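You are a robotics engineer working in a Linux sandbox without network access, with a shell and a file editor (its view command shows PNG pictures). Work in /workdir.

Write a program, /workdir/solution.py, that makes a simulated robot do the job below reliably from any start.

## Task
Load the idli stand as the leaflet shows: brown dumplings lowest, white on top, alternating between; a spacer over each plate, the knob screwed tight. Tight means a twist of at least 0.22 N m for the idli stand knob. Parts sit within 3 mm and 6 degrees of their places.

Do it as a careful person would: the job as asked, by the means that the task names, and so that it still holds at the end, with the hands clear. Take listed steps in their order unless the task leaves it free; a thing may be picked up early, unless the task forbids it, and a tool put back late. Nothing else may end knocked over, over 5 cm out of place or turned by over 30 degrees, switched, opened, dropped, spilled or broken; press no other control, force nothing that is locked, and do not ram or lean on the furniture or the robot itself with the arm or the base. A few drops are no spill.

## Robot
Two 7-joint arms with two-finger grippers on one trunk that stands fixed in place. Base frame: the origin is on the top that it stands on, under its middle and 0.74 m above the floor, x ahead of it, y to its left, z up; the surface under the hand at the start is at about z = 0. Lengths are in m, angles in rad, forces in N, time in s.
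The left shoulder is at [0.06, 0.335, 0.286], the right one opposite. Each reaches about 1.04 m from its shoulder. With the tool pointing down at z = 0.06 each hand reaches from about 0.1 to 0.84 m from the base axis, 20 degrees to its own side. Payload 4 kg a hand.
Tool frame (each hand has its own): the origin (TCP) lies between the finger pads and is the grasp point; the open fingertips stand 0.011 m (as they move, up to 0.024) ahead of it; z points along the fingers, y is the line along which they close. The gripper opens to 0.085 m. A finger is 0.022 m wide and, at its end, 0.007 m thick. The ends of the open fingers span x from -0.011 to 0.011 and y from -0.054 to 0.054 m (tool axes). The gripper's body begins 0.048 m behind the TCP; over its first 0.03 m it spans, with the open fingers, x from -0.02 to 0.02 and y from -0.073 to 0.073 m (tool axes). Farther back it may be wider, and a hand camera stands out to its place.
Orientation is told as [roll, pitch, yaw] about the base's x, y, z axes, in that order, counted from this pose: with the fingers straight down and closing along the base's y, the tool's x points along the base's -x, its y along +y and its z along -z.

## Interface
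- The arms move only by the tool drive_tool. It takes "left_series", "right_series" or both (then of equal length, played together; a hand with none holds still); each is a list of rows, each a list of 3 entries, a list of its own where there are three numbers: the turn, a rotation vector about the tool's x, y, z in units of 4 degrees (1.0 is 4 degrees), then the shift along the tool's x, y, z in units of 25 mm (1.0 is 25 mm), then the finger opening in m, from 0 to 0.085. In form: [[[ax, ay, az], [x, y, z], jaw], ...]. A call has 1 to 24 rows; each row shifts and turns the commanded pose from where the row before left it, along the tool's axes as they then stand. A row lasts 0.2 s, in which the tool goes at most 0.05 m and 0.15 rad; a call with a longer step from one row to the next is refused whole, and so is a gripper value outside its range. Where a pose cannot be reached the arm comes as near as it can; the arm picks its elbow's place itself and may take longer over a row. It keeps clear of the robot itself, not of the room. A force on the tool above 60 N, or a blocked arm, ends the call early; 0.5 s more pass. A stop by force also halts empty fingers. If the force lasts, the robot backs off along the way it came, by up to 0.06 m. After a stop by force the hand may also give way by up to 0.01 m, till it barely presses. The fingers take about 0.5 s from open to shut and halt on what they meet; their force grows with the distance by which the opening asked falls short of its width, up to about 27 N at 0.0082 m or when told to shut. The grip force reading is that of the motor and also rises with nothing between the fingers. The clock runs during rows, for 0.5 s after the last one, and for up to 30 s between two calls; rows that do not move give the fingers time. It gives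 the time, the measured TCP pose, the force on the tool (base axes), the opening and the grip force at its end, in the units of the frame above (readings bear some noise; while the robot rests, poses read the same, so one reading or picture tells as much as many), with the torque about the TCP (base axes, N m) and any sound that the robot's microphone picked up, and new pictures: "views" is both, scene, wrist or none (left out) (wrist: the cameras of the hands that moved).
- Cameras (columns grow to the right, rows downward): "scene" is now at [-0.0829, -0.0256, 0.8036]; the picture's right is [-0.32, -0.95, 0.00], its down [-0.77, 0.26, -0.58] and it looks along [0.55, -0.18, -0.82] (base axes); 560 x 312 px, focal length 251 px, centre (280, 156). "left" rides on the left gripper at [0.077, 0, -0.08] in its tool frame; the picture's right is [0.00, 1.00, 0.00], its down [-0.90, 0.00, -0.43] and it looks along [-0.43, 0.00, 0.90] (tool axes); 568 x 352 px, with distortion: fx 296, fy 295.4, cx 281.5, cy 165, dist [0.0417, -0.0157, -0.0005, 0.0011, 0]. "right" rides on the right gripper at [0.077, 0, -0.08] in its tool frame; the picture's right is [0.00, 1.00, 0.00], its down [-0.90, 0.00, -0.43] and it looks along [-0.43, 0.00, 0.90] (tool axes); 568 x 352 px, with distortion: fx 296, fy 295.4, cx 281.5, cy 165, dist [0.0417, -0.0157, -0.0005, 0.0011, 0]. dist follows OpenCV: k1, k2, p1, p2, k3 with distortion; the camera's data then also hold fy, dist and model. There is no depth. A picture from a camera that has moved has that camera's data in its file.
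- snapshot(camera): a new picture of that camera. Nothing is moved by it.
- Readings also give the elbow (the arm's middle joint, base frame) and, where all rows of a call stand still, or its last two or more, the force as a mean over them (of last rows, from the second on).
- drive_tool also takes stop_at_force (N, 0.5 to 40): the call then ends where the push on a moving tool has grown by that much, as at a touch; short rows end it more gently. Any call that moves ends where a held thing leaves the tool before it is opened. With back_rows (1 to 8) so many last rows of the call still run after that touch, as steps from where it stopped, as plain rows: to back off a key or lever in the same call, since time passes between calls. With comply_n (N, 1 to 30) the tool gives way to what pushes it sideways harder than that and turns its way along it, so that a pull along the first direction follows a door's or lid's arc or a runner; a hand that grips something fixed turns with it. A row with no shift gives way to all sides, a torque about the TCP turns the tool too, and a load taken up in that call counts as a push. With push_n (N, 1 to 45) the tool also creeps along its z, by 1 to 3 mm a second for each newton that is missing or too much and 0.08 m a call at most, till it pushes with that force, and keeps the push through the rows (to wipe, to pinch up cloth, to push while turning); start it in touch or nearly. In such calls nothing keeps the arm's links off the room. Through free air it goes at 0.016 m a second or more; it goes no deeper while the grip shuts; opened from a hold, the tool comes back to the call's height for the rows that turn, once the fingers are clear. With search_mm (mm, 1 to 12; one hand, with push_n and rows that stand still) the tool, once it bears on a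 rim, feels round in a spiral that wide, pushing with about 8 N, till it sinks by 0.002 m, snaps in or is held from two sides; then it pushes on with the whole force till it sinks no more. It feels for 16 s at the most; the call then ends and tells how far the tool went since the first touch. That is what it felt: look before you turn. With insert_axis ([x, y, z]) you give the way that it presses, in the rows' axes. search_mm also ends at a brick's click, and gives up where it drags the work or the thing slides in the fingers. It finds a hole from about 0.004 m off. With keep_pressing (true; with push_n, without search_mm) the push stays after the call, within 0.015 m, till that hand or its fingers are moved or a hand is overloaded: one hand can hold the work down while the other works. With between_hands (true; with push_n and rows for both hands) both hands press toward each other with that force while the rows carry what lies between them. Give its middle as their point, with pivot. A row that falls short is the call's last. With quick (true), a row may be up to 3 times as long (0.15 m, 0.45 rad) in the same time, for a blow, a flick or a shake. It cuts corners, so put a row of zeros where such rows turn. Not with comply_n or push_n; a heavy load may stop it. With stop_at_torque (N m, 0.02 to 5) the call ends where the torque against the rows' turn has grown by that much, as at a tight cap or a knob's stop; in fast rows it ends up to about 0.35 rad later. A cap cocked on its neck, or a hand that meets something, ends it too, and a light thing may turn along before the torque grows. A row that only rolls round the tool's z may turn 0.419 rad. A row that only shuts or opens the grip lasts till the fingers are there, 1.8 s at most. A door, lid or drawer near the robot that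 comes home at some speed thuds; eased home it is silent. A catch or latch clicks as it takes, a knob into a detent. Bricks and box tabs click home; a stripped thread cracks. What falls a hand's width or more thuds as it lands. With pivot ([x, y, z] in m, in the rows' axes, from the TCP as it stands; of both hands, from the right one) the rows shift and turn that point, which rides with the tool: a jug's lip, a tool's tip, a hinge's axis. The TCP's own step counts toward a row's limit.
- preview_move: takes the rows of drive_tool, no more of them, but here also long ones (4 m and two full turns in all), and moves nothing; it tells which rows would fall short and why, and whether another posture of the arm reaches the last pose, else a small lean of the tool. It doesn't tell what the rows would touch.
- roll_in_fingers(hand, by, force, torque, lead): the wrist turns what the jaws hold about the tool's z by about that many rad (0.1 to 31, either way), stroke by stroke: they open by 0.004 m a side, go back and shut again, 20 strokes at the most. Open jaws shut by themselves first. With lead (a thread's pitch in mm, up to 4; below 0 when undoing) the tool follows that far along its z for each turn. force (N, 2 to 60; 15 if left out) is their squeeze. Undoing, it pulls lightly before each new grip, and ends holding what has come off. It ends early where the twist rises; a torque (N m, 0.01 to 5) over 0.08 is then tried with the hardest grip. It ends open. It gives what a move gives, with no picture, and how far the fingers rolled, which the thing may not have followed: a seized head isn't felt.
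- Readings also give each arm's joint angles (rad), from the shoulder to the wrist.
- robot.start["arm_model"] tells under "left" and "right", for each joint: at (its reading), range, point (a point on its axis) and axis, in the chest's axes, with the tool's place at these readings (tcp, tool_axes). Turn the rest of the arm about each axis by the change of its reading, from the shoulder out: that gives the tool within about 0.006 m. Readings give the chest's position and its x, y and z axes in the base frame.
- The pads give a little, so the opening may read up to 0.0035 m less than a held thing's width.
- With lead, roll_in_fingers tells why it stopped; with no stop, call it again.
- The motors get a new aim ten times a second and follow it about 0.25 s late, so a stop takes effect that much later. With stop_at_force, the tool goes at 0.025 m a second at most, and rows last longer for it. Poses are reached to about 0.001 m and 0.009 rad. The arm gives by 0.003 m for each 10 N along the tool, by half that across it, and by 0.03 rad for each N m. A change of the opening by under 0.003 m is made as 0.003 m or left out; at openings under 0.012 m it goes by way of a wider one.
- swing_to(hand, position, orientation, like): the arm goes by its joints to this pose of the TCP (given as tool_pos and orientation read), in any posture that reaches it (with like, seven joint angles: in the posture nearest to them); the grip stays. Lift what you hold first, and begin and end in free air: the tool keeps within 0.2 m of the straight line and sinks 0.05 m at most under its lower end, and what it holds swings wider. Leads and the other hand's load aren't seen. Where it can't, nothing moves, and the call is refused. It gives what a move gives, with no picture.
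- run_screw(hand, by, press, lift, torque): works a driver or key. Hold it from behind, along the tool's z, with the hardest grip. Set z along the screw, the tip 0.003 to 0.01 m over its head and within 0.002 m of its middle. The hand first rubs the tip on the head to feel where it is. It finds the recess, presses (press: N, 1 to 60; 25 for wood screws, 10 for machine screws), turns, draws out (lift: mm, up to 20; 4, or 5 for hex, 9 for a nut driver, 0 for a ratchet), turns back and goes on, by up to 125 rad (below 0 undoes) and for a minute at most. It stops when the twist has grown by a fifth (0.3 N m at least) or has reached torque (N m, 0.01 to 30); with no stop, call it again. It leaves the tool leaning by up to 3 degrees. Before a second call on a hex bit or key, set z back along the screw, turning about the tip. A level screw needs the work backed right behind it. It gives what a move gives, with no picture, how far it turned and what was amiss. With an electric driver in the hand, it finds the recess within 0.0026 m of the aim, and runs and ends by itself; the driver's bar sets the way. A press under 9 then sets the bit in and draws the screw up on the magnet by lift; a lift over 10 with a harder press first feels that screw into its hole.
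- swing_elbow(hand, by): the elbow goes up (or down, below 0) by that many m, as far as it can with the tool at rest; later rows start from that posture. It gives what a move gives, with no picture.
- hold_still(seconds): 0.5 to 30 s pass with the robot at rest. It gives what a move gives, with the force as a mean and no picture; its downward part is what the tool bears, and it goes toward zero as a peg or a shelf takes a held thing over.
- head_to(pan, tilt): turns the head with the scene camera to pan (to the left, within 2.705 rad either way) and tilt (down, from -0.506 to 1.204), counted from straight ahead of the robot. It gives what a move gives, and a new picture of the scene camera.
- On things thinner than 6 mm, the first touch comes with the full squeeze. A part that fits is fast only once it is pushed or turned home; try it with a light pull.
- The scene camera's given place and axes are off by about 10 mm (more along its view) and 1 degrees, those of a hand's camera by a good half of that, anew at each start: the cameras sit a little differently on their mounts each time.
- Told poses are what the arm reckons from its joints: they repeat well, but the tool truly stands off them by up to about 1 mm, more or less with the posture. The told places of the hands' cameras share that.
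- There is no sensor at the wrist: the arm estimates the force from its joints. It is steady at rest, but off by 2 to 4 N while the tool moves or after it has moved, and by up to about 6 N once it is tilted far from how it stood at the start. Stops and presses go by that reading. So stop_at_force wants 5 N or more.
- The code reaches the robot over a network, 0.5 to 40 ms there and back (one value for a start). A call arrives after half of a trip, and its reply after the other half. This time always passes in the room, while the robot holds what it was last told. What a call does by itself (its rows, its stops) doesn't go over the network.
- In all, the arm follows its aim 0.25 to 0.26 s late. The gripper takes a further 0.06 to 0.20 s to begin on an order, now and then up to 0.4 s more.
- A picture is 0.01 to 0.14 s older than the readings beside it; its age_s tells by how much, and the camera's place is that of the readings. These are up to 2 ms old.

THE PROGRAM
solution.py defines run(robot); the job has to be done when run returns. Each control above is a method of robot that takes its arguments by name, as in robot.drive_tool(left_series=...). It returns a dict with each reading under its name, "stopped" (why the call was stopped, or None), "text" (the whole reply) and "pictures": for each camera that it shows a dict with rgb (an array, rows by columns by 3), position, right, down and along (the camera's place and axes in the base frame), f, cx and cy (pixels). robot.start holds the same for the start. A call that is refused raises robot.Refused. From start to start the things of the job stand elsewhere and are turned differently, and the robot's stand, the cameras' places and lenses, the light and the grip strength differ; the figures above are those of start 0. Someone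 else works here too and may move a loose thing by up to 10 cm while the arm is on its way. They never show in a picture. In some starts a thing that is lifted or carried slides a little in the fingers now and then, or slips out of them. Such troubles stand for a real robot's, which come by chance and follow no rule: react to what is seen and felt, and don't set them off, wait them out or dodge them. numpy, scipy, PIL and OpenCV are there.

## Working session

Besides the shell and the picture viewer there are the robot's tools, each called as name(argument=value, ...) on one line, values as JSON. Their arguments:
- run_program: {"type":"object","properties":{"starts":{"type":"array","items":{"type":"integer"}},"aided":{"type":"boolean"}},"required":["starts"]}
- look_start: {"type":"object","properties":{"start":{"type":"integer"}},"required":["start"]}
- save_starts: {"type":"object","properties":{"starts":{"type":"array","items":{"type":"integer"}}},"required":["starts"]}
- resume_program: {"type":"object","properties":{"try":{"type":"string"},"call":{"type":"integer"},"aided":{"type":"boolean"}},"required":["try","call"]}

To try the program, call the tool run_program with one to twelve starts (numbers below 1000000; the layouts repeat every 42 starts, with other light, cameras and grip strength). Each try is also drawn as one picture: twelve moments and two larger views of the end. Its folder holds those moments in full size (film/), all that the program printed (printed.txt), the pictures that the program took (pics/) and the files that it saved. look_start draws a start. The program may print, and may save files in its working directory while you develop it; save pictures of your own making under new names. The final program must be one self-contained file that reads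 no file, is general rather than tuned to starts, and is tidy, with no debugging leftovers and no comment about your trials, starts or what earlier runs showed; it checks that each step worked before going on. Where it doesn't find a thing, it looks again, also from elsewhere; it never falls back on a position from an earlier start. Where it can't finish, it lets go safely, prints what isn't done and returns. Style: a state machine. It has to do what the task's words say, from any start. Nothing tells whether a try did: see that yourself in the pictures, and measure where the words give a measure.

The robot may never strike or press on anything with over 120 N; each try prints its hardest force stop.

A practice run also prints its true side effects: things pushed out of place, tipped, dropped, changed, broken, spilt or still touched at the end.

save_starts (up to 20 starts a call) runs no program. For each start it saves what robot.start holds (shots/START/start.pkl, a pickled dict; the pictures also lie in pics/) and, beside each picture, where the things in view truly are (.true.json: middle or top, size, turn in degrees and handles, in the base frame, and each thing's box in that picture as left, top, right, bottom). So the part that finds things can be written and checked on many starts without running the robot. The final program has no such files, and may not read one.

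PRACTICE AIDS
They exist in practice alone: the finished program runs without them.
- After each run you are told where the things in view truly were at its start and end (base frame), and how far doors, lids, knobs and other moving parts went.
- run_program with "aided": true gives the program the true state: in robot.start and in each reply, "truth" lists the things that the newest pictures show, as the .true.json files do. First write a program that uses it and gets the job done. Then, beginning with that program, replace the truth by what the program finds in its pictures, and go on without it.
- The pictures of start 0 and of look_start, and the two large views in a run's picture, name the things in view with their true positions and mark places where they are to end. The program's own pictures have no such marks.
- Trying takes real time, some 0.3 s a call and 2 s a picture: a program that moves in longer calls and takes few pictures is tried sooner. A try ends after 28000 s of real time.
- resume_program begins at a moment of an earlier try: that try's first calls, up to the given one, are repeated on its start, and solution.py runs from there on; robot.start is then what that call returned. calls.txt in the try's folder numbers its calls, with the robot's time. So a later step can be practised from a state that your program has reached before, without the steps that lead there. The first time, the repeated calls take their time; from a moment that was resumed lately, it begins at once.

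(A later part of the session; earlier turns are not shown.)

```bash
cd /workdir/dev; sed -n 128,192p ../src/h_world.py; sed -n 1,470p ../src/m_job.py
```

```text
        x, y = self.leaflet.size / 2 + 0.004
        view.cover(self.leaflet.world([(a, b, z) for a in np.linspace(-x, x, 9) for b, z in (
            (-y, 0), (y, 0), (LEAFLET_LEAN / 2 - y, LEAFLET_HEIGHT / 2), (LEAFLET_LEAN - y, LEAFLET_HEIGHT))]))
        sighting = self.follow_stand(view)
        if self.stand:
            cover_rod(view, self.stand)
            if sighting and self.top().kind is PLATE:
                self.find_fallen(view, self.top())
            for part in self.stack + [self.stand]:
                view.cover(part.place(part.skin(24)))
        missed = [part for part in self.loose if not self.refit(view, part) and plainly_shows(view, part)]
        for kind, count in SUPPLY.items():
            if sum(part.kind is kind for part in self.stack) < count:
                self.loose += [Thing(kind, s.thing.at, s.thing.axes, self.fallen and bool(kind.rests))
                               for s in spot(view, kind, self.ground)
                               if (kind is PLATE or s.shown > 0.7 and not self.plate_under(s.thing))
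                               and self.is_new(view, s.thing)]
        for part in missed:
            part.credit -= 1
            if part.credit < 0 or self.lacking(part.kind) < 0:
                self.loose.remove(part)
        self.find_fallen(view)

    def refit(self, view, part):
        """Corrects a loose part's place by a picture; False if the picture does not bear it out."""
        if self.on_stand(part) or part.upset or not view.shows(view.project(part.middle)):
            return True
        sighting = fit_standing(view, part, reach=0.005 if view.trusted else 0.012)
        if confirmed(sighting):
            part.credit = min(part.credit + 1, 2)
            if view.trusted and sighting.shown > 0.55:
                part.at, part.axes = sighting.thing.at, sighting.thing.axes
        return confirmed(sighting)

    def is_new(self, view, part):
        """Whether a part seen fairly from above is none of the known things, and lies where a part can lie."""
        known = self.loose + [other for other in self.mirages if other.kind is part.kind]
        if self.on_stand(part):
            known += [other for other in self.stack if other.at[2] >= self.top().at[2]]
        on_rim = part.kind is BROWN and not self.on_stand(part) and -0.009 < self.tray.inset(part.middle) < 0.013
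        return (self.table.inset(part.at) > 0 and gap(part.at, TRUNK_FOOT) > TRUNK_FOOT[2] + 0.01 and not on_rim
                and gap(view.origin, part.at) < 1.5 * (view.origin - part.at) @ UP
                and all(gap(part.middle, other.middle) > 0.024 for other in known))

    def find_fallen(self, view, plate=None):
        """Notes missing parts however they lie: on the given plate of the stand, or else round the stand."""
        for kind in SUPPLY:
            if not (self.fallen and kind.rests and self.lacking(kind) > 0):
                continue
            z = plate.at[2] + WELL_FLOOR if plate else 0.0
            wells = [view.project(well_of(plate, index) + kind.waist * UP) for index in range(4 if plate else 0)]
            for pixel in blobs(view, kind, z) + [pixel for pixel in wells if coloured_like(view, kind, pixel, z)]:
                floor = self.floor(resting(kind, view.onto([pixel], z + kind.waist)[0], z))
                guess = resting(kind, view.onto([pixel], floor + kind.waist)[0], floor)
                part = abs(floor - z) < 0.015 and self.is_new(view, guess) and attitude([view], guess)
                if part and self.is_new(view, part):
                    self.loose.append(Thing(kind, at_height(part.middle, floor), doubt=True))

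    # ------------------------------------------------------------ obstacles

    def obstacles(self, other_arm=None, without=()):
        """Everything but the given things; `other_arm` is the (side, joints) of the resting arm."""
        found = Obstacles()
        found.posts += [TRUNK_FOOT, TRUNK_NECK]
        found.balls.append(HEAD)

# ---------------------------------------------------------------- the job

@dataclass(frozen=True)
class Step:
    """One part of the leaflet's build."""
    kind: Kind
    tier: int
    well: int = 0

    def __str__(self):
        return "the knob" if self.kind is KNOB else f"{self.kind.name} of tier {self.tier + 1}"


FILLINGS = ((BROWN,) * 4, (BROWN, WHITE) * 2, (WHITE,) * 4)
RECIPE = [step for tier, filling in enumerate(FILLINGS) for step in (
    Step(PLATE, tier), Step(SPACER, tier), *(Step(kind, tier, well) for well, kind in enumerate(filling)))]
RECIPE.append(Step(KNOB, len(FILLINGS)))

MOST_FUMBLES, MOST_TRIES, MOST_TROUBLES, MOST_TRANSFERS, MOST_REDONE = 3, 12, 60, 25, 4
SNUG = (0.0018, 0.0026)                     # how far off its well's middle a dumpling may be: at first, after setbacks
STILL_SNUG = (0.0020, 0.0023, 0.0026)       # the same at a review, by the mean of one, two and three views
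KNOB_RUN = 35.5                             # rad that the knob turns, at the least, from the thread's start to its seat
SEAT_TWIST, TIGHT_TWIST = 0.13, 0.24        # N m at which the knob counts as seated, and as tight
PRESS_SHARES = (0.33, 0.4, 0.25, 0.5)       # of the grip force: the press on the knob keeps the stand from turning
BLIND_LEAN = 50 * DEG                       # beyond it, shut fingers stand between the camera and the plate below
NEAR_SHIFTS = np.vstack([ring(radius, 0, 16) for radius in (0.02, 0.03, 0.04, 0.046)])     # of the stand
FAR_SHIFTS = np.vstack([ring(radius, 0, 16) for radius in (0.07, 0.10, 0.13, 0.16)])

State = Enum("State", "SURVEY SEARCH LOCATE INSPECT CALIBRATE CHOOSE AIM PICK CARRY THREAD FILL SCREW RUN_DOWN "
                      "TIGHTEN CHECK REVIEW RECOVER PUT_BACK SET_DOWN FINISH GIVE_UP END")


class Job:
    """The state machine. Each state is the method of that name, and returns the next state."""

    def __init__(self, robot):
        self.rig = Rig(robot)
        self.world = World({side: hand.arm for side, hand in self.rig.hands.items()})
        self.hand = self.rig.hands["right"]     # the hand at work; the other one is parked
        self.plan = None                        # the transfer under way
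        self.cut_off = []                       # (side, joints) of postures to which no way was found
        self.placed = {}                        # step of the recipe: the part that has been seen in its place
        self.review_due = False                 # whether the top plate's dumplings may have been disturbed
        self.redone = 0                         # steps that a review has taken back
        self.tries = 0                          # setbacks at the present step
        self.fumbles = 0                        # setbacks with the part that is in the hand
        self.troubles = 0
        self.transfers = 0                      # parts that were moved to other places than the stand
        self.hints = []                         # where missing parts were last known to be
        self.searches = 0                       # searches that did not find every part
        self.written_off = 0                    # parts that the last search did not find
        self.unsure = False                     # whether a part went to the stand and has not been checked
        self.astray = False                     # whether the stand was missed at its place
        self.free_run = 0.0                     # how far the knob is sure to turn before it seats
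        self.tight = False                      # whether the knob's twist has measured tight

    def run(self):
        state = State.SURVEY
        while state is not State.END:
            try:
                state = getattr(self, state.name.lower())()
            except SETBACKS as trouble:
                print(f"{state.name}: {trouble}")
                self.tries += 1
                self.troubles += 1
                if state in (State.FINISH, State.GIVE_UP):
                    state = State.END
                elif self.tries > MOST_TRIES or self.troubles > MOST_TROUBLES:
                    state = State.GIVE_UP
                else:
                    state = State.RECOVER if self.world.tray else State.SURVEY

    # ------------------------------------------------------------ helpers

    @property
    def step(self):
        """The first step of the recipe that is not done, or None."""
        return next((step for step in RECIPE if step not in self.placed), None)

    def joints(self):
        return {side: hand.joints for side, hand in self.rig.hands.items()}

    def goal(self, step=None):
        """Where the part of a step, or of the present one, belongs by the latest look at the stand."""
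        step, top = step or self.step, self.world.top()
        seat = at_height(top.at, COLLAR_TOP + TIER * step.tier)
        if step.kind is PLATE:
            first = self.world.stack[0] if self.world.stack else top
            return Thing(PLATE, seat, turn(2, first.yaw + 45 * DEG * step.tier))
        if step.kind in DUMPLINGS:
            return Thing(step.kind, well_of(top, step.well))
        return Thing(step.kind, seat + HUB_TOP * UP * (step.kind is SPACER))

    def snug(self):
        return np.interp(self.tries, (0, 3), SNUG)

    def building(self):
        """Whether the transfer under way goes onto the stand, rather than to a spot on the table."""
        return self.world.on_stand(self.plan.goal)

    def blind(self):
        """Whether the held part or the fingers will hide the stand from where the part is put on."""
        return self.building() and (self.plan.part.kind is PLATE or self.plan.place_lean > BLIND_LEAN)

    def follow(self, hand, goal, obstacles):
        """Swings a hand to a posture; False if there is no free way."""
        if travel_cost(hand.joints, goal) < 0.02:
            return True
        upright = hand.pose[1].T @ UP if hand.load else None
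        stops = route(hand.arm, obstacles, hand.joints, goal, hand.balls(), upright)
        for joints in stops or []:
            hand.swing(joints)
        return stops is not None

    def park(self, hand):
        other, rest = self.rig.hands[opposite(hand.side)], self.world.parked[hand.side]
        if travel_cost(hand.joints, rest) > 0.3 and not self.follow(
                hand, rest, self.world.obstacles((other.side, other.joints))):
            raise Trouble(f"no free way to park the {hand.side} arm")

    def try_travel(self, side, joints):
        """Makes this the hand at work and takes it to a posture; False if there is no free way."""
        self.park(self.rig.hands[opposite(side)])
        self.hand = self.rig.hands[side]
        return self.follow(self.hand, joints, self.world.around(side))

    def travel(self, side, joints):
        if not self.try_travel(side, joints):
            raise Trouble(f"no free way for the {side} arm")

    def reluctance(self, side):
        """A cost for changing to the other hand; a higher one if its camera has yet to be measured."""
        if side == self.hand.side:
            return 0.0
        return 1.5 if self.rig.hands[side].mount is None and self.hand.mount is not None else 0.5

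    def tour(self, side, choices):
        """Pictures from some of these postures, each as unlike the earlier ones as can be."""
        choices = np.reshape(choices, (-1, 7))
        positions, axes = self.world.arms[side].forward(choices)[:2]
        traits = np.c_[axes[:, :, 0], 2 * axes[:, :, 2], 6 * positions]
        novelty = np.full(len(choices), 3.0)
        for _ in range(min(len(choices), 10)):
            best = np.argmax(novelty - 0.12 * travel_cost(choices, self.rig.hands[side].joints))
            novelty = np.minimum(novelty, np.linalg.norm(traits - traits[best], axis=1))
            if self.try_travel(side, choices[best]):
                yield self.hand.look()

    def look_at(self, point, distance, sides=SIDES, leans=(20, 40, 60), part=None):
        """A picture of a point, by the hand that gets one most easily; None if neither does.

        With `part`, nothing may stand between the camera and that part.
        """
        options = []
        for side in sides:
            now = self.rig.hands[side].joints
            rated = [(cost + 0.3 * travel_cost(joints, now) + self.reluctance(side), side, joints)
                     for cost, joints in self.world.viewpoints(side, point, distance, leans)
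                     if part is None or self.world.in_sight(side, joints, part)]
            options += sorted(rated, key=itemgetter(0))[:12:4]
        for _, side, joints in sorted(options, key=itemgetter(0)):
            if self.try_travel(side, joints):
                return self.hand.look()
        return None

    def aim_anew(self, goal):
        """Gives the held part another goal; False if the hand has no good way down to it."""
        world, hand, plan = self.world, self.hand, self.plan
        headings = HEADINGS
        if world.keyed(goal):
            headings = plan.pick_heading + goal.yaw - plan.part.yaw + np.arange(4) * 90 * DEG
        rated = world.approaches(hand.side, goal, plan.place_lean, headings, world.around(hand.side))
        costs = finite(rated.cost + 0.3 * travel_cost(rated.joints, hand.joints)).ravel()
        if costs.min() < 7:
            plan.goal, plan.place_joints = goal, rated.joints.reshape(-1, 7)[costs.argmin()]
        return costs.min() < 7

    def observe(self, view):
        before = list(self.world.loose)
        self.world.observe(view)
        self.hints += [part.at for part in before if part not in self.world.loose]

    def forget(self, part):
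        """Strikes a part off the list, so that it is looked for anew."""
        if part in self.world.loose:
            self.world.loose.remove(part)
        self.world.fallen |= part.upset or bool(self.world.plate_under(part))
        self.hints.append(part.at)

    def missing(self):
        return sum(max(self.world.lacking(kind), 0) for kind in SUPPLY) + (self.world.stand is None)

    # ------------------------------------------------------------ getting to know the table

    def survey(self):
        """Finds the table, the leaflet and the tray, and gets both arms out of the way."""
        world = self.world
        views = [self.rig.masked(View(self.rig.robot.snapshot(camera="scene")["pictures"]["scene"]))]
        for hand in self.rig.hands.values():
            hand.move(at_height(hand.pose[0], 0.45), step=0.04)
        views += [self.rig.look_from_head(pan, 0.95) for pan in (-0.7, 0.7, 0.0)]
        world.table, world.leaflet = find_leaflet(views, find_table(views))
        world.choose_parking()
        tray = find_tray(views, world.table.centre, 0.7, 0.006)
        view = self.look_at(world.leaflet.world((0, -LEAFLET_DEPTH / 2, 0)), 0.42)
        if view:
            rough, world.leaflet = world.leaflet, refine_leaflet([view], world.leaflet)
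            world.table = Patch(world.table.centre + world.leaflet.centre - rough.centre,
                                world.leaflet.heading, TABLE_SIZE)
        self.look_at_tray(tray.centre)
        return State.SEARCH

    def look_at_tray(self, around):
        view = self.look_at(around, 0.40)
        if view is None:
            raise Trouble("neither hand can look at the tray")
        self.world.tray = find_tray([view], around, 0.24, 0.002)
        self.observe(view)

    def search(self):
        """Looks over the table, closer and from elsewhere each round, until no part is missing."""
        world, hints = self.world, []
        if world.lacking(BROWN) + world.lacking(WHITE) > 0 and any(world.tray.inset(hint) > 0 for hint in self.hints):
            self.look_at_tray(world.tray.centre)
        for hint in reversed(self.hints):
            if len(hints) < 3 and all(gap(hint, other) > 0.08 for other in hints):
                hints.append(at_height(hint, 0))
        looks = [(hint, distance, None) for distance in (0.30, 0.40) for hint in hints]
        if world.fallen and world.stack:    # under the rim of the plates
            looks += [(point, 0.25, Thing(SPACER, point))
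                      for point in world.stand.at + ring(PLATE.radius - 0.004, 0, 4, self.searches)]
        aside = 0.06 * min(self.searches, 1) * flat(2.4 * self.searches)
        for distance, columns, rows in ((0.40, (0, -0.3, 0.3), (0.08, -0.18)),
                                        (0.32, (-0.12, 0.12, -0.36, 0.36, -0.56, 0.56), (0.14, -0.08, -0.3))):
            looks += [(world.table.world((x, y, 0)) + aside, distance, None) for x in columns for y in rows]
        for point, distance, part in looks:
            if not self.missing():
                break
            view = self.look_at(point, distance, part=part)
            if view:
                self.observe(view)
        self.hints, self.written_off = [], self.missing()
        self.searches += self.written_off > 0
        if world.stand is None or not self.candidates():
            world.fallen, world.mirages = world.stand is not None, []
            raise Trouble(f"nothing found for {self.step}" if world.stand else "the stand is not found")
        return State.CHOOSE

    def locate(self):
        """Looks for the stand round its last place. A bare stand that is not there is searched for anew."""
        world = self.world
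        aside = 0.06 * min(self.tries // 2, 1) * flat(2.4 * self.tries)
        for distance, leans in ((0.42, (20, 40, 60)), (0.34, (20, 40, 60)), (0.48, (0, 20))):
            view = self.look_at(world.top().at + aside, distance, leans=leans)
            if view and world.follow_stand(view):
                self.astray = False
                return State.CHOOSE
        if world.mounted() == [world.stand]:
            self.hints.append(world.stand.at)
            world.stand, self.astray = None, False
        raise Trouble("the stand is not found")

    def inspect(self):
        """Looks at a part that has fallen from three sides, to learn how it lies."""
        world = self.world
        guess = next(part for part in world.loose if part.doubt)
        first = next(filter(None, (self.look_at(guess.middle, distance, part=part)
                                   for part in (guess, None) for distance in (0.17, 0.28))), None)
        side, part = self.hand.side, None
        if first:
            choices = [joints for cost, joints in world.viewpoints(side, guess.middle, 0.20, (-25, -15, 60))
                       if cost < 7 and world.in_sight(side, joints, guess)]
            part = attitude([first, *islice(self.tour(side, choices), 2)], guess)
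        world.loose.remove(guess)
        if part is None:
            world.mirages.append(guess)
            self.hints.append(guess.at)
        else:
            part.at[2] += world.floor(part) - part.bottom
            part.credit = 2
            world.loose.append(part)
        return State.CHOOSE

    def calibrate(self):
        """Measures how the camera sits on the hand, from several views of one plate."""
        world, side = self.world, self.plan.side
        offers = [(plate, [joints for distance in (0.19, 0.26, 0.37) for cost, joints in world.viewpoints(
            side, plate.middle, distance, (20, 42, 3)) if cost < 4])
            for plate in world.loose + [world.top()] if plate.kind is PLATE]
        offers = sorted((offer for offer in offers if len(offer[1]) >= 6),
                        key=lambda offer: len(offer[1]) / (3 if offer[0] in world.stack else 1), reverse=True)
        if not offers:
            raise Trouble(f"the {side} hand has no good view of a plate")
        plate, choices = offers[self.tries % len(offers)]
        views, sightings = [], []
        for view in self.tour(side, choices):
            guess = Thing(PLATE, plate.at, sightings[0].thing.axes) if sightings else plate
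            sighting = find_near(view, guess, STACKED, lambda s: recognised(s) and len(s.holes) >= 6)
            if sighting is None or gap(sighting.thing.at, plate.at) > 0.025:
                self.observe(view)
                if plate not in world.things():
                    raise Trouble("the plate to measure the camera by is not where it was")
            else:
                views.append(view)
                sightings.append(sighting)
            if len(views) == 7:
                break
        if len(views) < 4:
            raise Trouble("the plate's holes do not show well enough")
        first = sightings[0].thing
        level = Thing(PLATE, at_height(first.at, plate.at[2]), turn(2, first.yaw))
        mount, scatter = measure_mount(views, sightings, level)
        if scatter > 1.6:
            raise Trouble("the pictures of the plate disagree")
        self.hand.mount = mount
        self.look_at_tray(world.tray.centre)
        return State.CHOOSE

    # ------------------------------------------------------------ deciding

    def candidates(self):
        """The loose parts that would do for the present step: any that lie on a plate, or else all."""
        world = self.world
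        parts = [part for part in world.loose if part.kind is self.step.kind]
        strays = list(filter(world.on_stand, parts)) or list(filter(world.plate_under, parts))
        return sorted(strays or parts, key=lambda part: gap(part.at, self.goal().at))

    def workable(self, options):
        """The first of these transfers for which there is a free way; later ones after setbacks."""
        world, unlike = self.world, []
        for option in sorted(options, key=lambda option: option.cost + self.reluctance(option.side)):
            if all(option.side != other.side or travel_cost(option.pick_joints, other.pick_joints)
                   + travel_cost(option.place_joints, other.place_joints) > 0.8 for other in unlike):
                unlike.append(option)
        unlike = [option for option in unlike if option.cost < unlike[0].cost + 4]
        skip = self.tries // 2 % max(len(unlike), 1)
        untried = (option for option in unlike[skip:] + unlike[:skip] if all(
            side != option.side or travel_cost(joints, option.pick_joints) > 0.4 for side, joints in self.cut_off))
        for option in islice(untried, 4):
            arm, part = world.arms[option.side], option.part
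            position, axes = arm.forward(option.pick_joints)[:2]
            load = part.seen_from(position - world.hover(part), axes)
            now = self.rig.hands[option.side].joints
            if not route(arm, world.around(option.side), now, option.pick_joints, hand_balls(0.085)):
                self.cut_off.append((option.side, option.pick_joints))
            elif part.kind is STAND or route(
                    arm, world.around(option.side, [part]), option.pick_joints, option.place_joints,
                    np.vstack([hand_balls(part.kind.width), load.balls()]), axes.T @ UP):
                return option
        return None

    def first_workable(self, offers):
        """A workable transfer out of the first few of these lists of transfers that are not empty."""
        return next(filter(None, map(self.workable, islice(filter(None, offers), 3))), None)

    def staging(self, part, goal=None):
        """A transfer that puts a part on a free spot, upright, and where it can be taken for a given goal."""
        world = self.world
        if part.upset:
            return self.workable(world.turnings(part, self.joints()))

        def leads_on(moved):
            onward = world.transfers(moved, goal, world.parked, [part])
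            return bool(onward) and onward[0].cost < 5.5

        spots = (Thing(part.kind, point, turn(2, part.yaw))
                 for point in world.free_spots(part, (part.at + (goal or part).at) / 2, 25)
                 if gap(point, part.at) > 0.05)
        return self.first_workable(world.transfers(part, moved, self.joints())
                                   for moved in spots if goal is None or leads_on(moved))

    def stand_shift(self, shifts, ease):
        """A transfer that lifts the stand by its rod, by the first of these shifts after which it can be built on."""
        world, stand, goal = self.world, self.world.stand, self.goal()
        points = (stand.at + shift for shift in shifts
                  if world.stand_can_go(shift) and world.can_build_at(stand.at + shift, ease)
                  and world.within_reach(Thing(goal.kind, goal.at + shift), stand.at + shift))
        return self.first_workable(world.transfers(stand, Thing(STAND, point), self.joints(), world.stack)
                                   for point in points)

    def relocation(self):
        """A transfer that brings the stand into reach, by as short a way as will do."""
        return (self.stand_shift(NEAR_SHIFTS, 2.0) or self.stand_shift(NEAR_SHIFTS, 3.5)
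                or self.stand_shift(FAR_SHIFTS, 2.0))

    def clearing(self, part):
        """A transfer that takes a neighbour away from a part that no hand can get at."""
        world = self.world
        rims = {other: gap(other.middle, part.middle) - other.kind.radius for other in world.loose if other is not part}
        if not world.on_stand(part):
            rims[world.stand] = gap(world.stand.at, part.middle) - world.top().kind.radius
        for other in sorted((other for other in rims if rims[other] < 0.06), key=rims.get)[:3]:
            if other is world.stand:
                shifts = sorted(NEAR_SHIFTS, key=lambda shift: -gap(other.at + shift, part.middle))
                plan = self.stand_shift(shifts[:len(shifts) // 4], 4.0)
            else:
                plan = self.staging(other)
            if plan:
                part.doubt = bool(part.kind.rests)
                return plan
        return None

    def preparation(self):
        """A transfer that takes a small part away from the stand, before the plates make it hard to get at."""
        world = self.world
        for part in world.loose:
            if part.kind in (SPACER, KNOB) and not world.stays_in_reach(part):
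                height = COLLAR_TOP + (len(FILLINGS) * TIER if part.kind is KNOB else HUB_TOP)
                plan = self.staging(part, Thing(part.kind, at_height(world.stand.at, height)))
                if plan:
                    return plan
        return None

    def ways_ahead(self, parts, goal):
        """Transfers that lead on to the present step, in their order of choice; None for each that cannot be made."""
        world = self.world
        yield from (self.staging(part) for part in world.loose if part.upset)
        if not world.can_build_at(world.stand.at, 6.5 if world.stack else 4.0):
            yield self.relocation()
        if not world.stack:
            yield self.preparation()
        yield from (self.workable(world.transfers(part, goal, self.joints())) for part in parts)
        if world.within_reach(goal, world.stand.at):
            yield from (self.staging(part, goal) for part in parts)
            yield from map(self.clearing, self.candidates())
        else:
            yield self.relocation()

    def choose(self):
        """Picks the next transfer: strays off the plates, toppled parts upright, then the recipe's step."""
        world, step = self.world, self.step
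        if self.astray:
            return State.LOCATE
        if world.stand and any(part.doubt for part in world.loose):
            return State.INSPECT
        self.written_off = min(self.written_off, self.missing())
        if step and (self.missing() > self.written_off or not world.stand or not self.candidates()):
            return State.SEARCH
        if self.review_due and (not step or step.kind in (PLATE, KNOB)) and not any(map(world.on_stand, world.loose)):
            return State.REVIEW
        if not step:
            return State.FINISH
        goal, parts = self.goal(), [part for part in self.candidates() if not part.upset]
        self.cut_off = []
        in_the_way = [part for part in world.loose if part not in parts and (
            world.on_stand(part) or goal.kind is PLATE and world.plate_under(part))]
        if not in_the_way and parts and goal.kind.rests and np.linalg.norm(parts[0].at - goal.at) < SNUG[0]:
            world.loose.remove(parts[0])
            return State.CHECK
        plans = map(self.staging, in_the_way) if in_the_way else self.ways_ahead(parts, goal)
        self.plan = next(filter(None, plans), None)
        if self.plan is None:
            for part in in_the_way or self.candidates():
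                self.forget(part)
            raise Trouble(f"no way found to place {step}")
        if self.rig.hands[self.plan.side].mount is None:
            return State.CALIBRATE
        return State.AIM if self.blind() else State.PICK

    # ------------------------------------------------------------ one transfer

    def aim(self):
        """Finds the rod from where the part will be held, while the hand is still open and empty."""
        self.travel(self.plan.side, self.plan.place_joints)
        (self.expect_stand if self.tries < 2 else self.world.follow_stand)(self.hand.look())
        return State.PICK

    def expect_stand(self, view):
        """Follows the stand in a picture, which has to show it where the transfer under way leads."""
```

```bash
cd /workdir/dev; sed -n 470,930p ../src/m_job.py
```

```text
        """Follows the stand in a picture, which has to show it where the transfer under way leads."""
        self.astray = self.world.follow_stand(view) is None
        if self.astray or gap(self.goal().at, self.plan.goal.at) > 0.012:
            raise Trouble("the stand is not where it was")

    def sight_part(self, view, part):
        """A loose part as a picture from just above shows it, or None."""
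        world = self.world
        if part is world.stand:
            return world.follow_stand(view) and part
        if part.upset:
            pointing = bearing((0, 0), part.axes[:, 2])
            return attitude([view], part, [(part.tilt, pointing + off * DEG) for off in (0, -7, 7)])
        accept = (lambda sighting: in_place(sighting, part)) if world.on_stand(part) else confirmed
        sighting = find_near(view, part, STANDING, accept, [other for other in world.things() if other is not part])
        if sighting is None and part.kind is BROWN and world.fallen:
            return attitude([view], part, [(0.0, 0.0)])
        return sighting and sighting.thing

    def pick(self):
        """Looks at the part from above, takes it and lifts it."""
        world, plan = self.world, self.plan
        part, kind, planned = plan.part, plan.part.kind, plan.part.at.copy()
        self.travel(plan.side, plan.pick_joints)
        hand = self.hand
        view = hand.look()
        seen = self.sight_part(view, part)
        if seen is None:
            self.forget(part)
            self.observe(view)
            raise Trouble(f"the {kind.name} is not where it was")
        part.at, part.axes, part.credit = seen.at, seen.axes, 2
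        if gap(part.at, planned) > 0.012 and not world.plate_under(part) and not world.on_stand(part):
            part.at[2] += world.ground(part.middle) - part.bottom
            part.doubt = world.fallen and bool(kind.rests)
        self.observe(view)
        free = world.approaches(plan.side, part, plan.pick_lean, np.array([plan.pick_heading]),
                                world.around(plan.side, world.mounted() if kind is STAND else [part]))
        if gap(part.at, planned) > 0.012 or not np.isfinite(free.cost).any():
            raise Trouble(f"the way down to the {kind.name} has to be planned anew")
        grip = world.grip(part, plan.pick_heading, plan.pick_lean)
        hand.opening = kind.clear
        hand.move(grip + world.hover(part), tool_axes(plan.pick_heading, plan.pick_lean))
        hand.reach(grip + PLUMB_WAY * UP)
        hand.reach(grip, step=0.008, stop_at_force=7)
        self.take_hold(hand, kind, part.upset, part.upset and plan.place_lean == plan.pick_lean)
        hand.load = part.seen_from(*hand.pose)
        hand.load.at[1] -= hand.load.middle[1]
        self.fumbles = 0
        if part in world.loose:
            world.loose.remove(part)
        if kind is STAND:
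            hand.rise(0.01)
            return State.SET_DOWN
        self.withdraw(part)
        return State.CARRY

    def withdraw(self, part):
        """Goes up from the grip on a part, with it or without."""
        grip, hover = self.hand.aim[0], self.world.hover(part)
        for offset in [PLUMB_WAY * UP, hover] if hover[:2].any() else [hover]:
            self.hand.move(grip + offset, step=0.015)

    @staticmethod
    def take_hold(hand, kind, toppled=False, askew=False):
        """Shuts the fingers on a part. The light hold on an upright dumpling may not be felt; a picture will tell."""
        if kind not in DUMPLINGS:
            hand.grip(0.0)
            held = abs(hand.width - kind.width) < (0.011 if askew else 0.004)
        elif toppled:
            held = hand.close_in((0.034, 0.033, 0.032, 0.031, 0.030, 0.029), FIRM_HOLD)
        else:
            held = hand.close_in((0.034, 0.034, 0.033), SOFT_HOLD)
        if not held and (toppled or kind not in DUMPLINGS):
            raise Trouble(f"the fingers did not shut on the {kind.name}")

    def check_load(self, view):
        """Measures how the part sits in the fingers; False if it is not seen there."""
        hand, kind = self.hand, self.hand.load.kind
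        if kind not in DUMPLINGS and abs(hand.width - kind.width) > 0.004:
            return False
        hand.load.at[1] -= hand.load.middle[1]      # the fingers centre what they hold
        along = turn(2, bearing((0, 0), hand.pose[1][:, 1]))
        shifts = {PLATE: (0.003, 0.003), SPACER: (0.002, 0), KNOB: (0.0007, 0.004)}.get(kind, (0.001, 0.002))
        ways = freedom((0.0005, *shifts), (0.05, 0.02, 0.02) if kind is PLATE else (), along)
        top_face = SPACER_FACE if kind is SPACER and not hand.held.upset else None
        fits = [fit(hand.close_up(view.picture), hand.held, ways, reach, top_face) for reach in (0.003, 0.008)]
        near, far = (sighting.support if in_fingers(sighting) else 0.0 for sighting in fits)
        sighting, support = (fits[1], far) if not near or far > near + 0.12 else (fits[0], near)
        if not support or kind in DUMPLINGS and support < 0.8 and not hand.feels_load():
            return False
        hand.load = sighting.thing.seen_from(*hand.pose)
        return True

    def peek(self):
        """Looks past the held part, whether the stand is still where it was."""
        world, hand, top = self.world, self.hand, self.world.top()
        leans = self.plan.place_lean / DEG - np.array([15, 30] if hand.load.kind is PLATE else [0, 15])
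        options = [(cost + 0.3 * travel_cost(joints, hand.joints) + 0.6 * travel_cost(joints, self.plan.place_joints),
                    joints) for sight in PAST_LOAD for distance in (0.33, 0.40)
                   for cost, joints in world.viewpoints(hand.side, top.middle, distance, leans, sight, hand.balls())]
        for _ in range(2):
            if not options:
                break
            best = min(options, key=itemgetter(0))[1]
            options = [option for option in options if travel_cost(option[1], best) > 0.5]
            if self.try_travel(hand.side, best):
                view = hand.look()
                view.cover(hand.held.place(1.05 * hand.held.skin(24)))
                self.astray = world.follow_stand(view, slack=0.009) is None
                if not self.astray:
                    break
        if self.astray:
            raise Trouble("the stand is not where it was")

    def carry(self):
        """Brings the part over its place, and looks at both."""
        hand, kind = self.hand, self.hand.load.kind
        if kind is STAND:
            return State.SET_DOWN
        if self.plan.part.upset and not hand.feels_load():
            raise Trouble(f"the {kind.name} slipped")
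        peeked = self.blind() or self.building() and self.astray
        if peeked:
            self.peek()
        if self.building() and gap(self.goal().at, self.plan.goal.at) > 0.008 and not self.aim_anew(self.goal()):
            return State.PUT_BACK
        self.travel(hand.side, self.plan.place_joints)
        if self.plan.goal.doubt:
            return State.SET_DOWN
        self.unsure = self.building()
        if kind is KNOB and self.building():
            hand.roll(np.pi - hand.roll_left(-1))
        view = hand.look()
        if not self.check_load(view):
            raise Trouble(f"the {kind.name} does not sit in the fingers as it did")
        if not self.building():
            return State.SET_DOWN
        if kind is not PLATE:
            view.cover(hand.held.place(1.1 * hand.held.skin(24)))
            (self.world.follow_stand if peeked else self.expect_stand)(view)
        return State.SCREW if kind is KNOB else State.FILL if kind in DUMPLINGS else State.THREAD

    def present(self, goal, z, **options):
        """Holds the part level over a goal, with its base at height z."""
        hand, part = self.hand, self.hand.held
        axes = Rotation.align_vectors([UP], [part.axes[:, 2]])[0].as_matrix() @ hand.pose[1]
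        if self.world.keyed(goal):
            axes = turn(2, wrap(goal.yaw - hand.load.carried_to(np.zeros(3), axes).yaw, 90 * DEG)) @ axes
        hand.reach(at_height(goal.at, z), axes, hand.load.at, **options)

    def headroom(self, goal):
        """How far the hand may go down, over a goal, till the held part or the fingers are just short of a touch."""
        hand = self.hand
        position, axes = hand.pose
        fingers = position[2] - finger_drop(goal.kind, np.arccos(min(-axes[2, 2], 1)))
        return min(hand.held.bottom - goal.at[2] - 0.002, fingers - self.world.deck(goal))

    def let_go(self, opening):
        """Opens the fingers and goes up from the part."""
        hand, part = self.hand, self.hand.held
        hand.load = None
        hand.grip(opening)
        self.withdraw(part)
        hand.grip(0.085)

    def feel_for_rod(self, goal):
        """Dabs the held part down, each time where the rod is likeliest, until it passes the rod's shoulder."""
        hand = self.hand
        offsets = level_grid((0, 0), 0.004, 0.00025)
        chance = 1 / (1 + (np.linalg.norm(offsets, axis=-1) / 0.0015) ** 2) ** 2
        for _ in range(24):
            best = offsets.reshape(-1, 3)[ndimage.gaussian_filter(chance, 1.5, mode="constant").argmax()]
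            self.present(Thing(goal.kind, goal.at + best, goal.axes), ROD_TOP + 0.005)
            hand.rise(-0.032, step=0.005, stop_at_force=5)
            miss = np.linalg.norm(offsets - at_height(hand.held.at - goal.at, 0), axis=-1)
            if hand.held.at[2] > (ROD_TOP + ROD_SHOULDER) / 2:
                chance *= 1 - 0.9 * np.exp(-(miss / 0.0012) ** 4)
            else:
                chance *= (1 - 0.85 * np.exp(-(miss / 0.0006) ** 4)) * (0.05 + np.exp(-(miss / 0.0018) ** 4))
                if hand.held.at[2] > ROD_SHOULDER - 0.007:
                    hand.nudge_down(8)
                if hand.held.at[2] < ROD_SHOULDER - 0.007:
                    return
            hand.rise(ROD_TOP + 0.005 - hand.held.at[2])
        raise Trouble(f"the {goal.kind.name} does not find the rod")

    def thread(self):
        """Lowers a plate or a spacer down the rod until it rests."""
        hand, goal = self.hand, self.goal()
        self.feel_for_rod(goal)
        for _ in range(5):
            hand.rise(goal.at[2] - 0.006 - hand.held.at[2], step=0.006, stop_at_force=6)
            stuck_at = hand.held.at[2]
            if stuck_at < goal.at[2] + 0.003:
                break
            hand.nudge_down(10)
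            if hand.held.at[2] > stuck_at - 0.003:
                if stuck_at < goal.at[2] + 0.009:
                    break
                hand.rise(0.004)
        else:
            raise Trouble(f"the {goal.kind.name} does not go down the rod")
        self.let_go(goal.kind.clear)
        return State.CHECK

    def fill(self):
        """Puts a dumpling into its well, after a close look at the plate."""
        hand, goal, top = self.hand, self.goal(), self.world.top()
        self.present(goal, goal.at[2] + 0.025)
        view = hand.look()
        view.cover(hand.held.place(1.1 * hand.held.skin(24)))
        cover_rod(view, self.world.stand)
        sighting = fit(view, top, STACKED, 0.003)
        if sighting and len(sighting.holes) >= 3:
            well = well_of(sighting.thing, self.step.well)
            if gap(well, goal.at) < 0.004:
                goal.at[:2] = well[:2]
        self.present(goal, hand.held.at[2] - self.headroom(goal), step=0.006, within=0.0005)
        self.let_go(0.044)
        return State.CHECK

    def screw(self):
        """Sets the knob on the rod and gives it the first turn, after which it has to bear a light pull.

        A second look, half a turn from the first one, evens out the camera's error.
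        """
        hand, first = self.hand, self.goal().at
        hand.roll(-hand.roll_left(-1))
        view = hand.look()
        view.cover(hand.held.place(1.1 * hand.held.skin(24)))
        self.expect_stand(view)
        middle = (first + self.goal().at) / 2
        if gap(first, middle) > 0.004:
            raise Trouble("the stand is not where it was")
        self.present(Thing(KNOB, middle), ROD_TOP + 0.006, within=0.0004)
        in_the_air, stroke = hand.bears, hand.roll_left(1)
        hand.rise(-0.014, step=0.003, stop_at_force=6)
        hand.press_down(6)
        hand.roll(stroke, step=0.3, push_n=6)
        if not hand.is_held_down(in_the_air):
            self.fumbles = MOST_FUMBLES     # a knob that is cocked in the fingers has to be taken anew
            raise Trouble("the knob did not catch the thread")
        hand.load, self.free_run = None, KNOB_RUN - stroke
        return State.RUN_DOWN

    def knob_grip(self):
        """Where the tool holds the knob on the rod."""
        return self.goal().at + 0.004 * UP + grip_offset(KNOB, 0.0, 0.0)

    def wind_back(self):
        """Lets go of the knob, and turns the hand back round it for another stroke."""
        hand = self.hand
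        hand.move(hand.pose[0])
        hand.grip(KNOB.clear)
        hand.roll(-hand.roll_left(-1))
        hand.reach(self.knob_grip(), tool_axes(bearing((0, 0), hand.pose[1][:, 0]), 0.0), within=0.001)

    def run_down(self):
        """Gives the knob one long stroke, as long as it is sure to run free."""
        self.wind_back()
        self.take_hold(self.hand, KNOB)
        self.hand.press_down(5)
        stroke = min(self.hand.roll_left(1), self.free_run)
        self.free_run -= stroke
        stopped = self.hand.roll(stroke, step=0.2, stop_at_torque=0.5)
        return State.TIGHTEN if stopped or self.free_run < 1 else State.RUN_DOWN

    def tighten(self):
        """Turns the knob on in short steps till it seats, then in shorter ones till its twist measures tight.

        Single readings are noisy and their zero drifts, so their means are set against one with open fingers.
        """
        if np.linalg.norm(self.hand.pose[0] - self.knob_grip()) > 0.02:
            self.travel(self.plan.side, self.plan.place_joints)
            self.expect_stand(self.hand.look())
            self.hand.reach(self.knob_grip() + 0.035 * UP)
        hand, twist = self.hand, 0.0
        for share in PRESS_SHARES * 10:
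            self.wind_back()
            zero = np.mean([hand.twist_after(angle) for angle in (0.025, -0.025) * 5])
            self.take_hold(hand, KNOB)
            hand.press_down(share * float(hand.reading("grasp_force")))
            if twist < SEAT_TWIST:
                twists = [0.0] * 3
                while twist < SEAT_TWIST and hand.roll_left(1) > 0.2:
                    twists.append(hand.twist_after(0.1) - zero)
                    twist = np.mean(twists[-3:])
            else:
                twist = np.mean([hand.twist_after(0.025) for _ in range(8)]) - zero
                if twist > TIGHT_TWIST:
                    break
        else:
            raise Trouble("the knob does not get tight")
        print(f"The knob bears a twist of {twist:.2f} N m.")
        hand.roll(0.1)      # for a margin
        self.tight = True
        hand.move(hand.pose[0])
        hand.grip(KNOB.clear)
        hand.rise(0.07)
        hand.grip(0.085)
        return State.CHECK

    def sight_goal(self, view):
        """The present step's part at its place in a picture, or None."""
        world, kind = self.world, self.step.kind
        if kind is PLATE:
            return world.follow_stand(view, self.goal())
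        if world.follow_stand(view) is None:
            return None
        if kind in DUMPLINGS:
            cover_rod(view, world.stand)
        goal = self.goal()
        if kind is KNOB and not self.tight:
            goal.at[2] += 0.004
        sighting = fit(view, goal, STANDING if kind in DUMPLINGS else STACKED, 0.006)
        return sighting if in_place(sighting, goal) else None

    def check(self):
        """Looks whether the present step's part sits in its place; from elsewhere too, if it does not show."""
        world, kind = self.world, self.step.kind
        fresh, self.unsure = self.unsure, False
        views = chain([self.hand.look()] if fresh else [],
                      (self.look_at(self.goal().at, distance, [self.hand.side], leans)
                       for distance, leans in ((0.22, (20, 40)), (0.28, (0, 40)), (0.40, (20, 40, 60)))))
        for view in filter(None, views):
            sighting = self.sight_goal(view)
            if sighting:
                break
        else:
            self.hints.append(world.stand.at)
            world.fallen = True
            raise Trouble(f"{self.step} is not seen in its place")
        if kind is KNOB and not self.tight:
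            self.unsure = True
            return State.TIGHTEN
        part, goal = sighting.thing, self.goal()
        if kind in DUMPLINGS and fresh and (world.fallen or self.fumbles) and pleats(view, part) < 0.3:
            world.loose.append(Thing(kind, part.at, doubt=True))
            return State.CHOOSE
        if kind in DUMPLINGS and gap(part.at, goal.at) > self.snug() or world.keyed(goal) and (
                abs(wrap(part.yaw - goal.yaw, 90 * DEG)) > 3 * DEG):
            world.loose.append(Thing(kind, at_height(part.at, goal.at[2]), turn(2, part.yaw)))
            raise Trouble(f"{self.step} has to be set right")
        world.stack.append(Thing(kind, goal.at, turn(2, part.yaw)))
        self.placed[self.step] = world.stack[-1]
        self.tries, self.review_due = 0, self.redone < MOST_REDONE
        self.observe(view)
        return State.CHOOSE

    def review(self):
        """Looks whether the top plate's dumplings still sit well, and takes back the steps of those that do not."""
        world, side, top = self.world, self.hand.side, self.world.top()
        self.review_due = False
        offsets = {step: [] for step, part in self.placed.items()
                   if part.kind in DUMPLINGS and world.plate_under(part) is top}
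        choices = [joints for cost, joints in world.viewpoints(side, top.middle, 0.24, (20, 5, 35)) if cost < 7]
        views = filter(world.follow_stand, self.tour(side, choices))
        doubted = []
        for limit, view in zip(STILL_SNUG, views):
            cover_rod(view, world.stand)
            for part in world.stack:
                if part.kind in (SPACER, KNOB) and part.at[2] > top.at[2]:
                    view.cover(part.place(1.05 * part.skin(24)))
            for step, seen in offsets.items():
                goal = self.goal(step)
                sighting = fit(view, goal, STANDING, 0.006)
                if in_place(sighting, goal) and sighting.shown > 0.7:
                    seen.append((sighting.thing.at - goal.at)[:2])
            doubted = [step for step, seen in offsets.items() if not seen or np.hypot(*np.mean(seen, 0)) > limit]
            if not doubted:
                break
        for step in doubted:
            part = self.placed.pop(step)
            world.stack.remove(part)
            world.loose.append(Thing(part.kind, part.at, doubt=True))
        self.redone += len(doubted)
        if doubted:
            world.fallen = True
            raise Trouble(f"{doubted[0]} no longer sits well")
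        return State.CHOOSE

    # ------------------------------------------------------------ when it goes otherwise

    def recover(self):
        """Gets the hand clear, and finds out whether it still has its part."""
        world, hand = self.world, self.hand
        hand.aim = hand.pose
        self.fumbles += 1
        if not hand.load:
            hand.grip(max(hand.opening, hand.width + 0.012) if hand.width < 0.07 else 0.085)
        near = world.stand and gap(hand.pose[0], world.stand.at) < 0.15
        height = max((ROD_TOP + 0.07 if near else 0.12) - hand.pose[0][2], 0.01)
        if hand.rise(height, step=0.015, stop_at_force=10) and hand.load:
            self.let_go(hand.load.kind.clear)
        if hand.load and not self.check_load(hand.look()):
            self.fumbles += 1
            if not hand.feels_load():
                self.hints += [self.plan.part.at, hand.held.at]
                hand.load, world.fallen, self.review_due = None, True, self.redone < MOST_REDONE
        if hand.load:
            return State.CARRY if self.fumbles < MOST_FUMBLES else State.PUT_BACK
        hand.grip(0.085)
        return State.CHECK if self.unsure else State.CHOOSE

    def put_back(self):
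        """Takes a part that cannot go on to its goal to a free place, where it can be taken anew."""
        part = self.plan.part
        for point in self.world.free_spots(part, part.at, 30)[self.tries // 3:]:
            goal = Thing(part.kind, point, doubt=bool(part.kind.rests))
            if self.aim_anew(goal) and self.try_travel(self.hand.side, self.plan.place_joints):
                self.unsure = False
                return State.SET_DOWN
        raise Trouble(f"there is no place to put the {part.kind.name} down")

    def set_down(self):
        """Puts the held part on the table or on the tray."""
        world, hand, goal = self.world, self.hand, self.plan.goal
        if goal.doubt or goal.kind in DUMPLINGS:
            hand.reach(goal.at + 0.05 * UP, point=hand.load.middle, within=0.002)
            hand.rise(-self.headroom(goal), step=0.005, stop_at_force=6)
        else:
            above = 0.01 if goal.kind is STAND else 0.03
            self.present(goal, goal.at[2] + above)
            hand.rise(-above - 0.008, step=0.004, stop_at_force=5)
        self.let_go(goal.kind.clear)
        if goal.kind is STAND:
            world.shift_stand(world.stand.at, goal.at)
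        else:
            goal.credit = 2
            world.loose.append(goal)
        self.observe(hand.look())
        self.transfers += 1
        return State.CHOOSE if self.transfers < MOST_TRANSFERS else State.GIVE_UP

    def finish(self):
        self.park(self.hand)
        print("The idli stand is loaded and its knob is tight.")
        return State.END

    def give_up(self):
        """Sets down what is in the hand, gets clear and tells what is left."""
        print("Not done:", ", ".join(str(step) for step in RECIPE if step not in self.placed) or "the last look")
        hand = self.hand
        hand.aim = hand.pose
        with suppress(*SETBACKS):
            if hand.load and hand.load.kind is not STAND:
                hand.rise(max(ROD_TOP + 0.01 - hand.held.bottom, 0.005), step=0.015, stop_at_force=10)
                self.put_back()
                self.set_down()
        with suppress(Trouble):
            if hand.load:
                hand.rise(-hand.held.bottom, step=0.006, stop_at_force=5)
        hand.load = None
        hand.grip(min(hand.width + 0.02, 0.085))
        hand.move(at_height(hand.pose[0], max(hand.pose[0][2], ROD_TOP + 0.09)))
        return State.END


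def run(robot):
    Job(robot).run()
```

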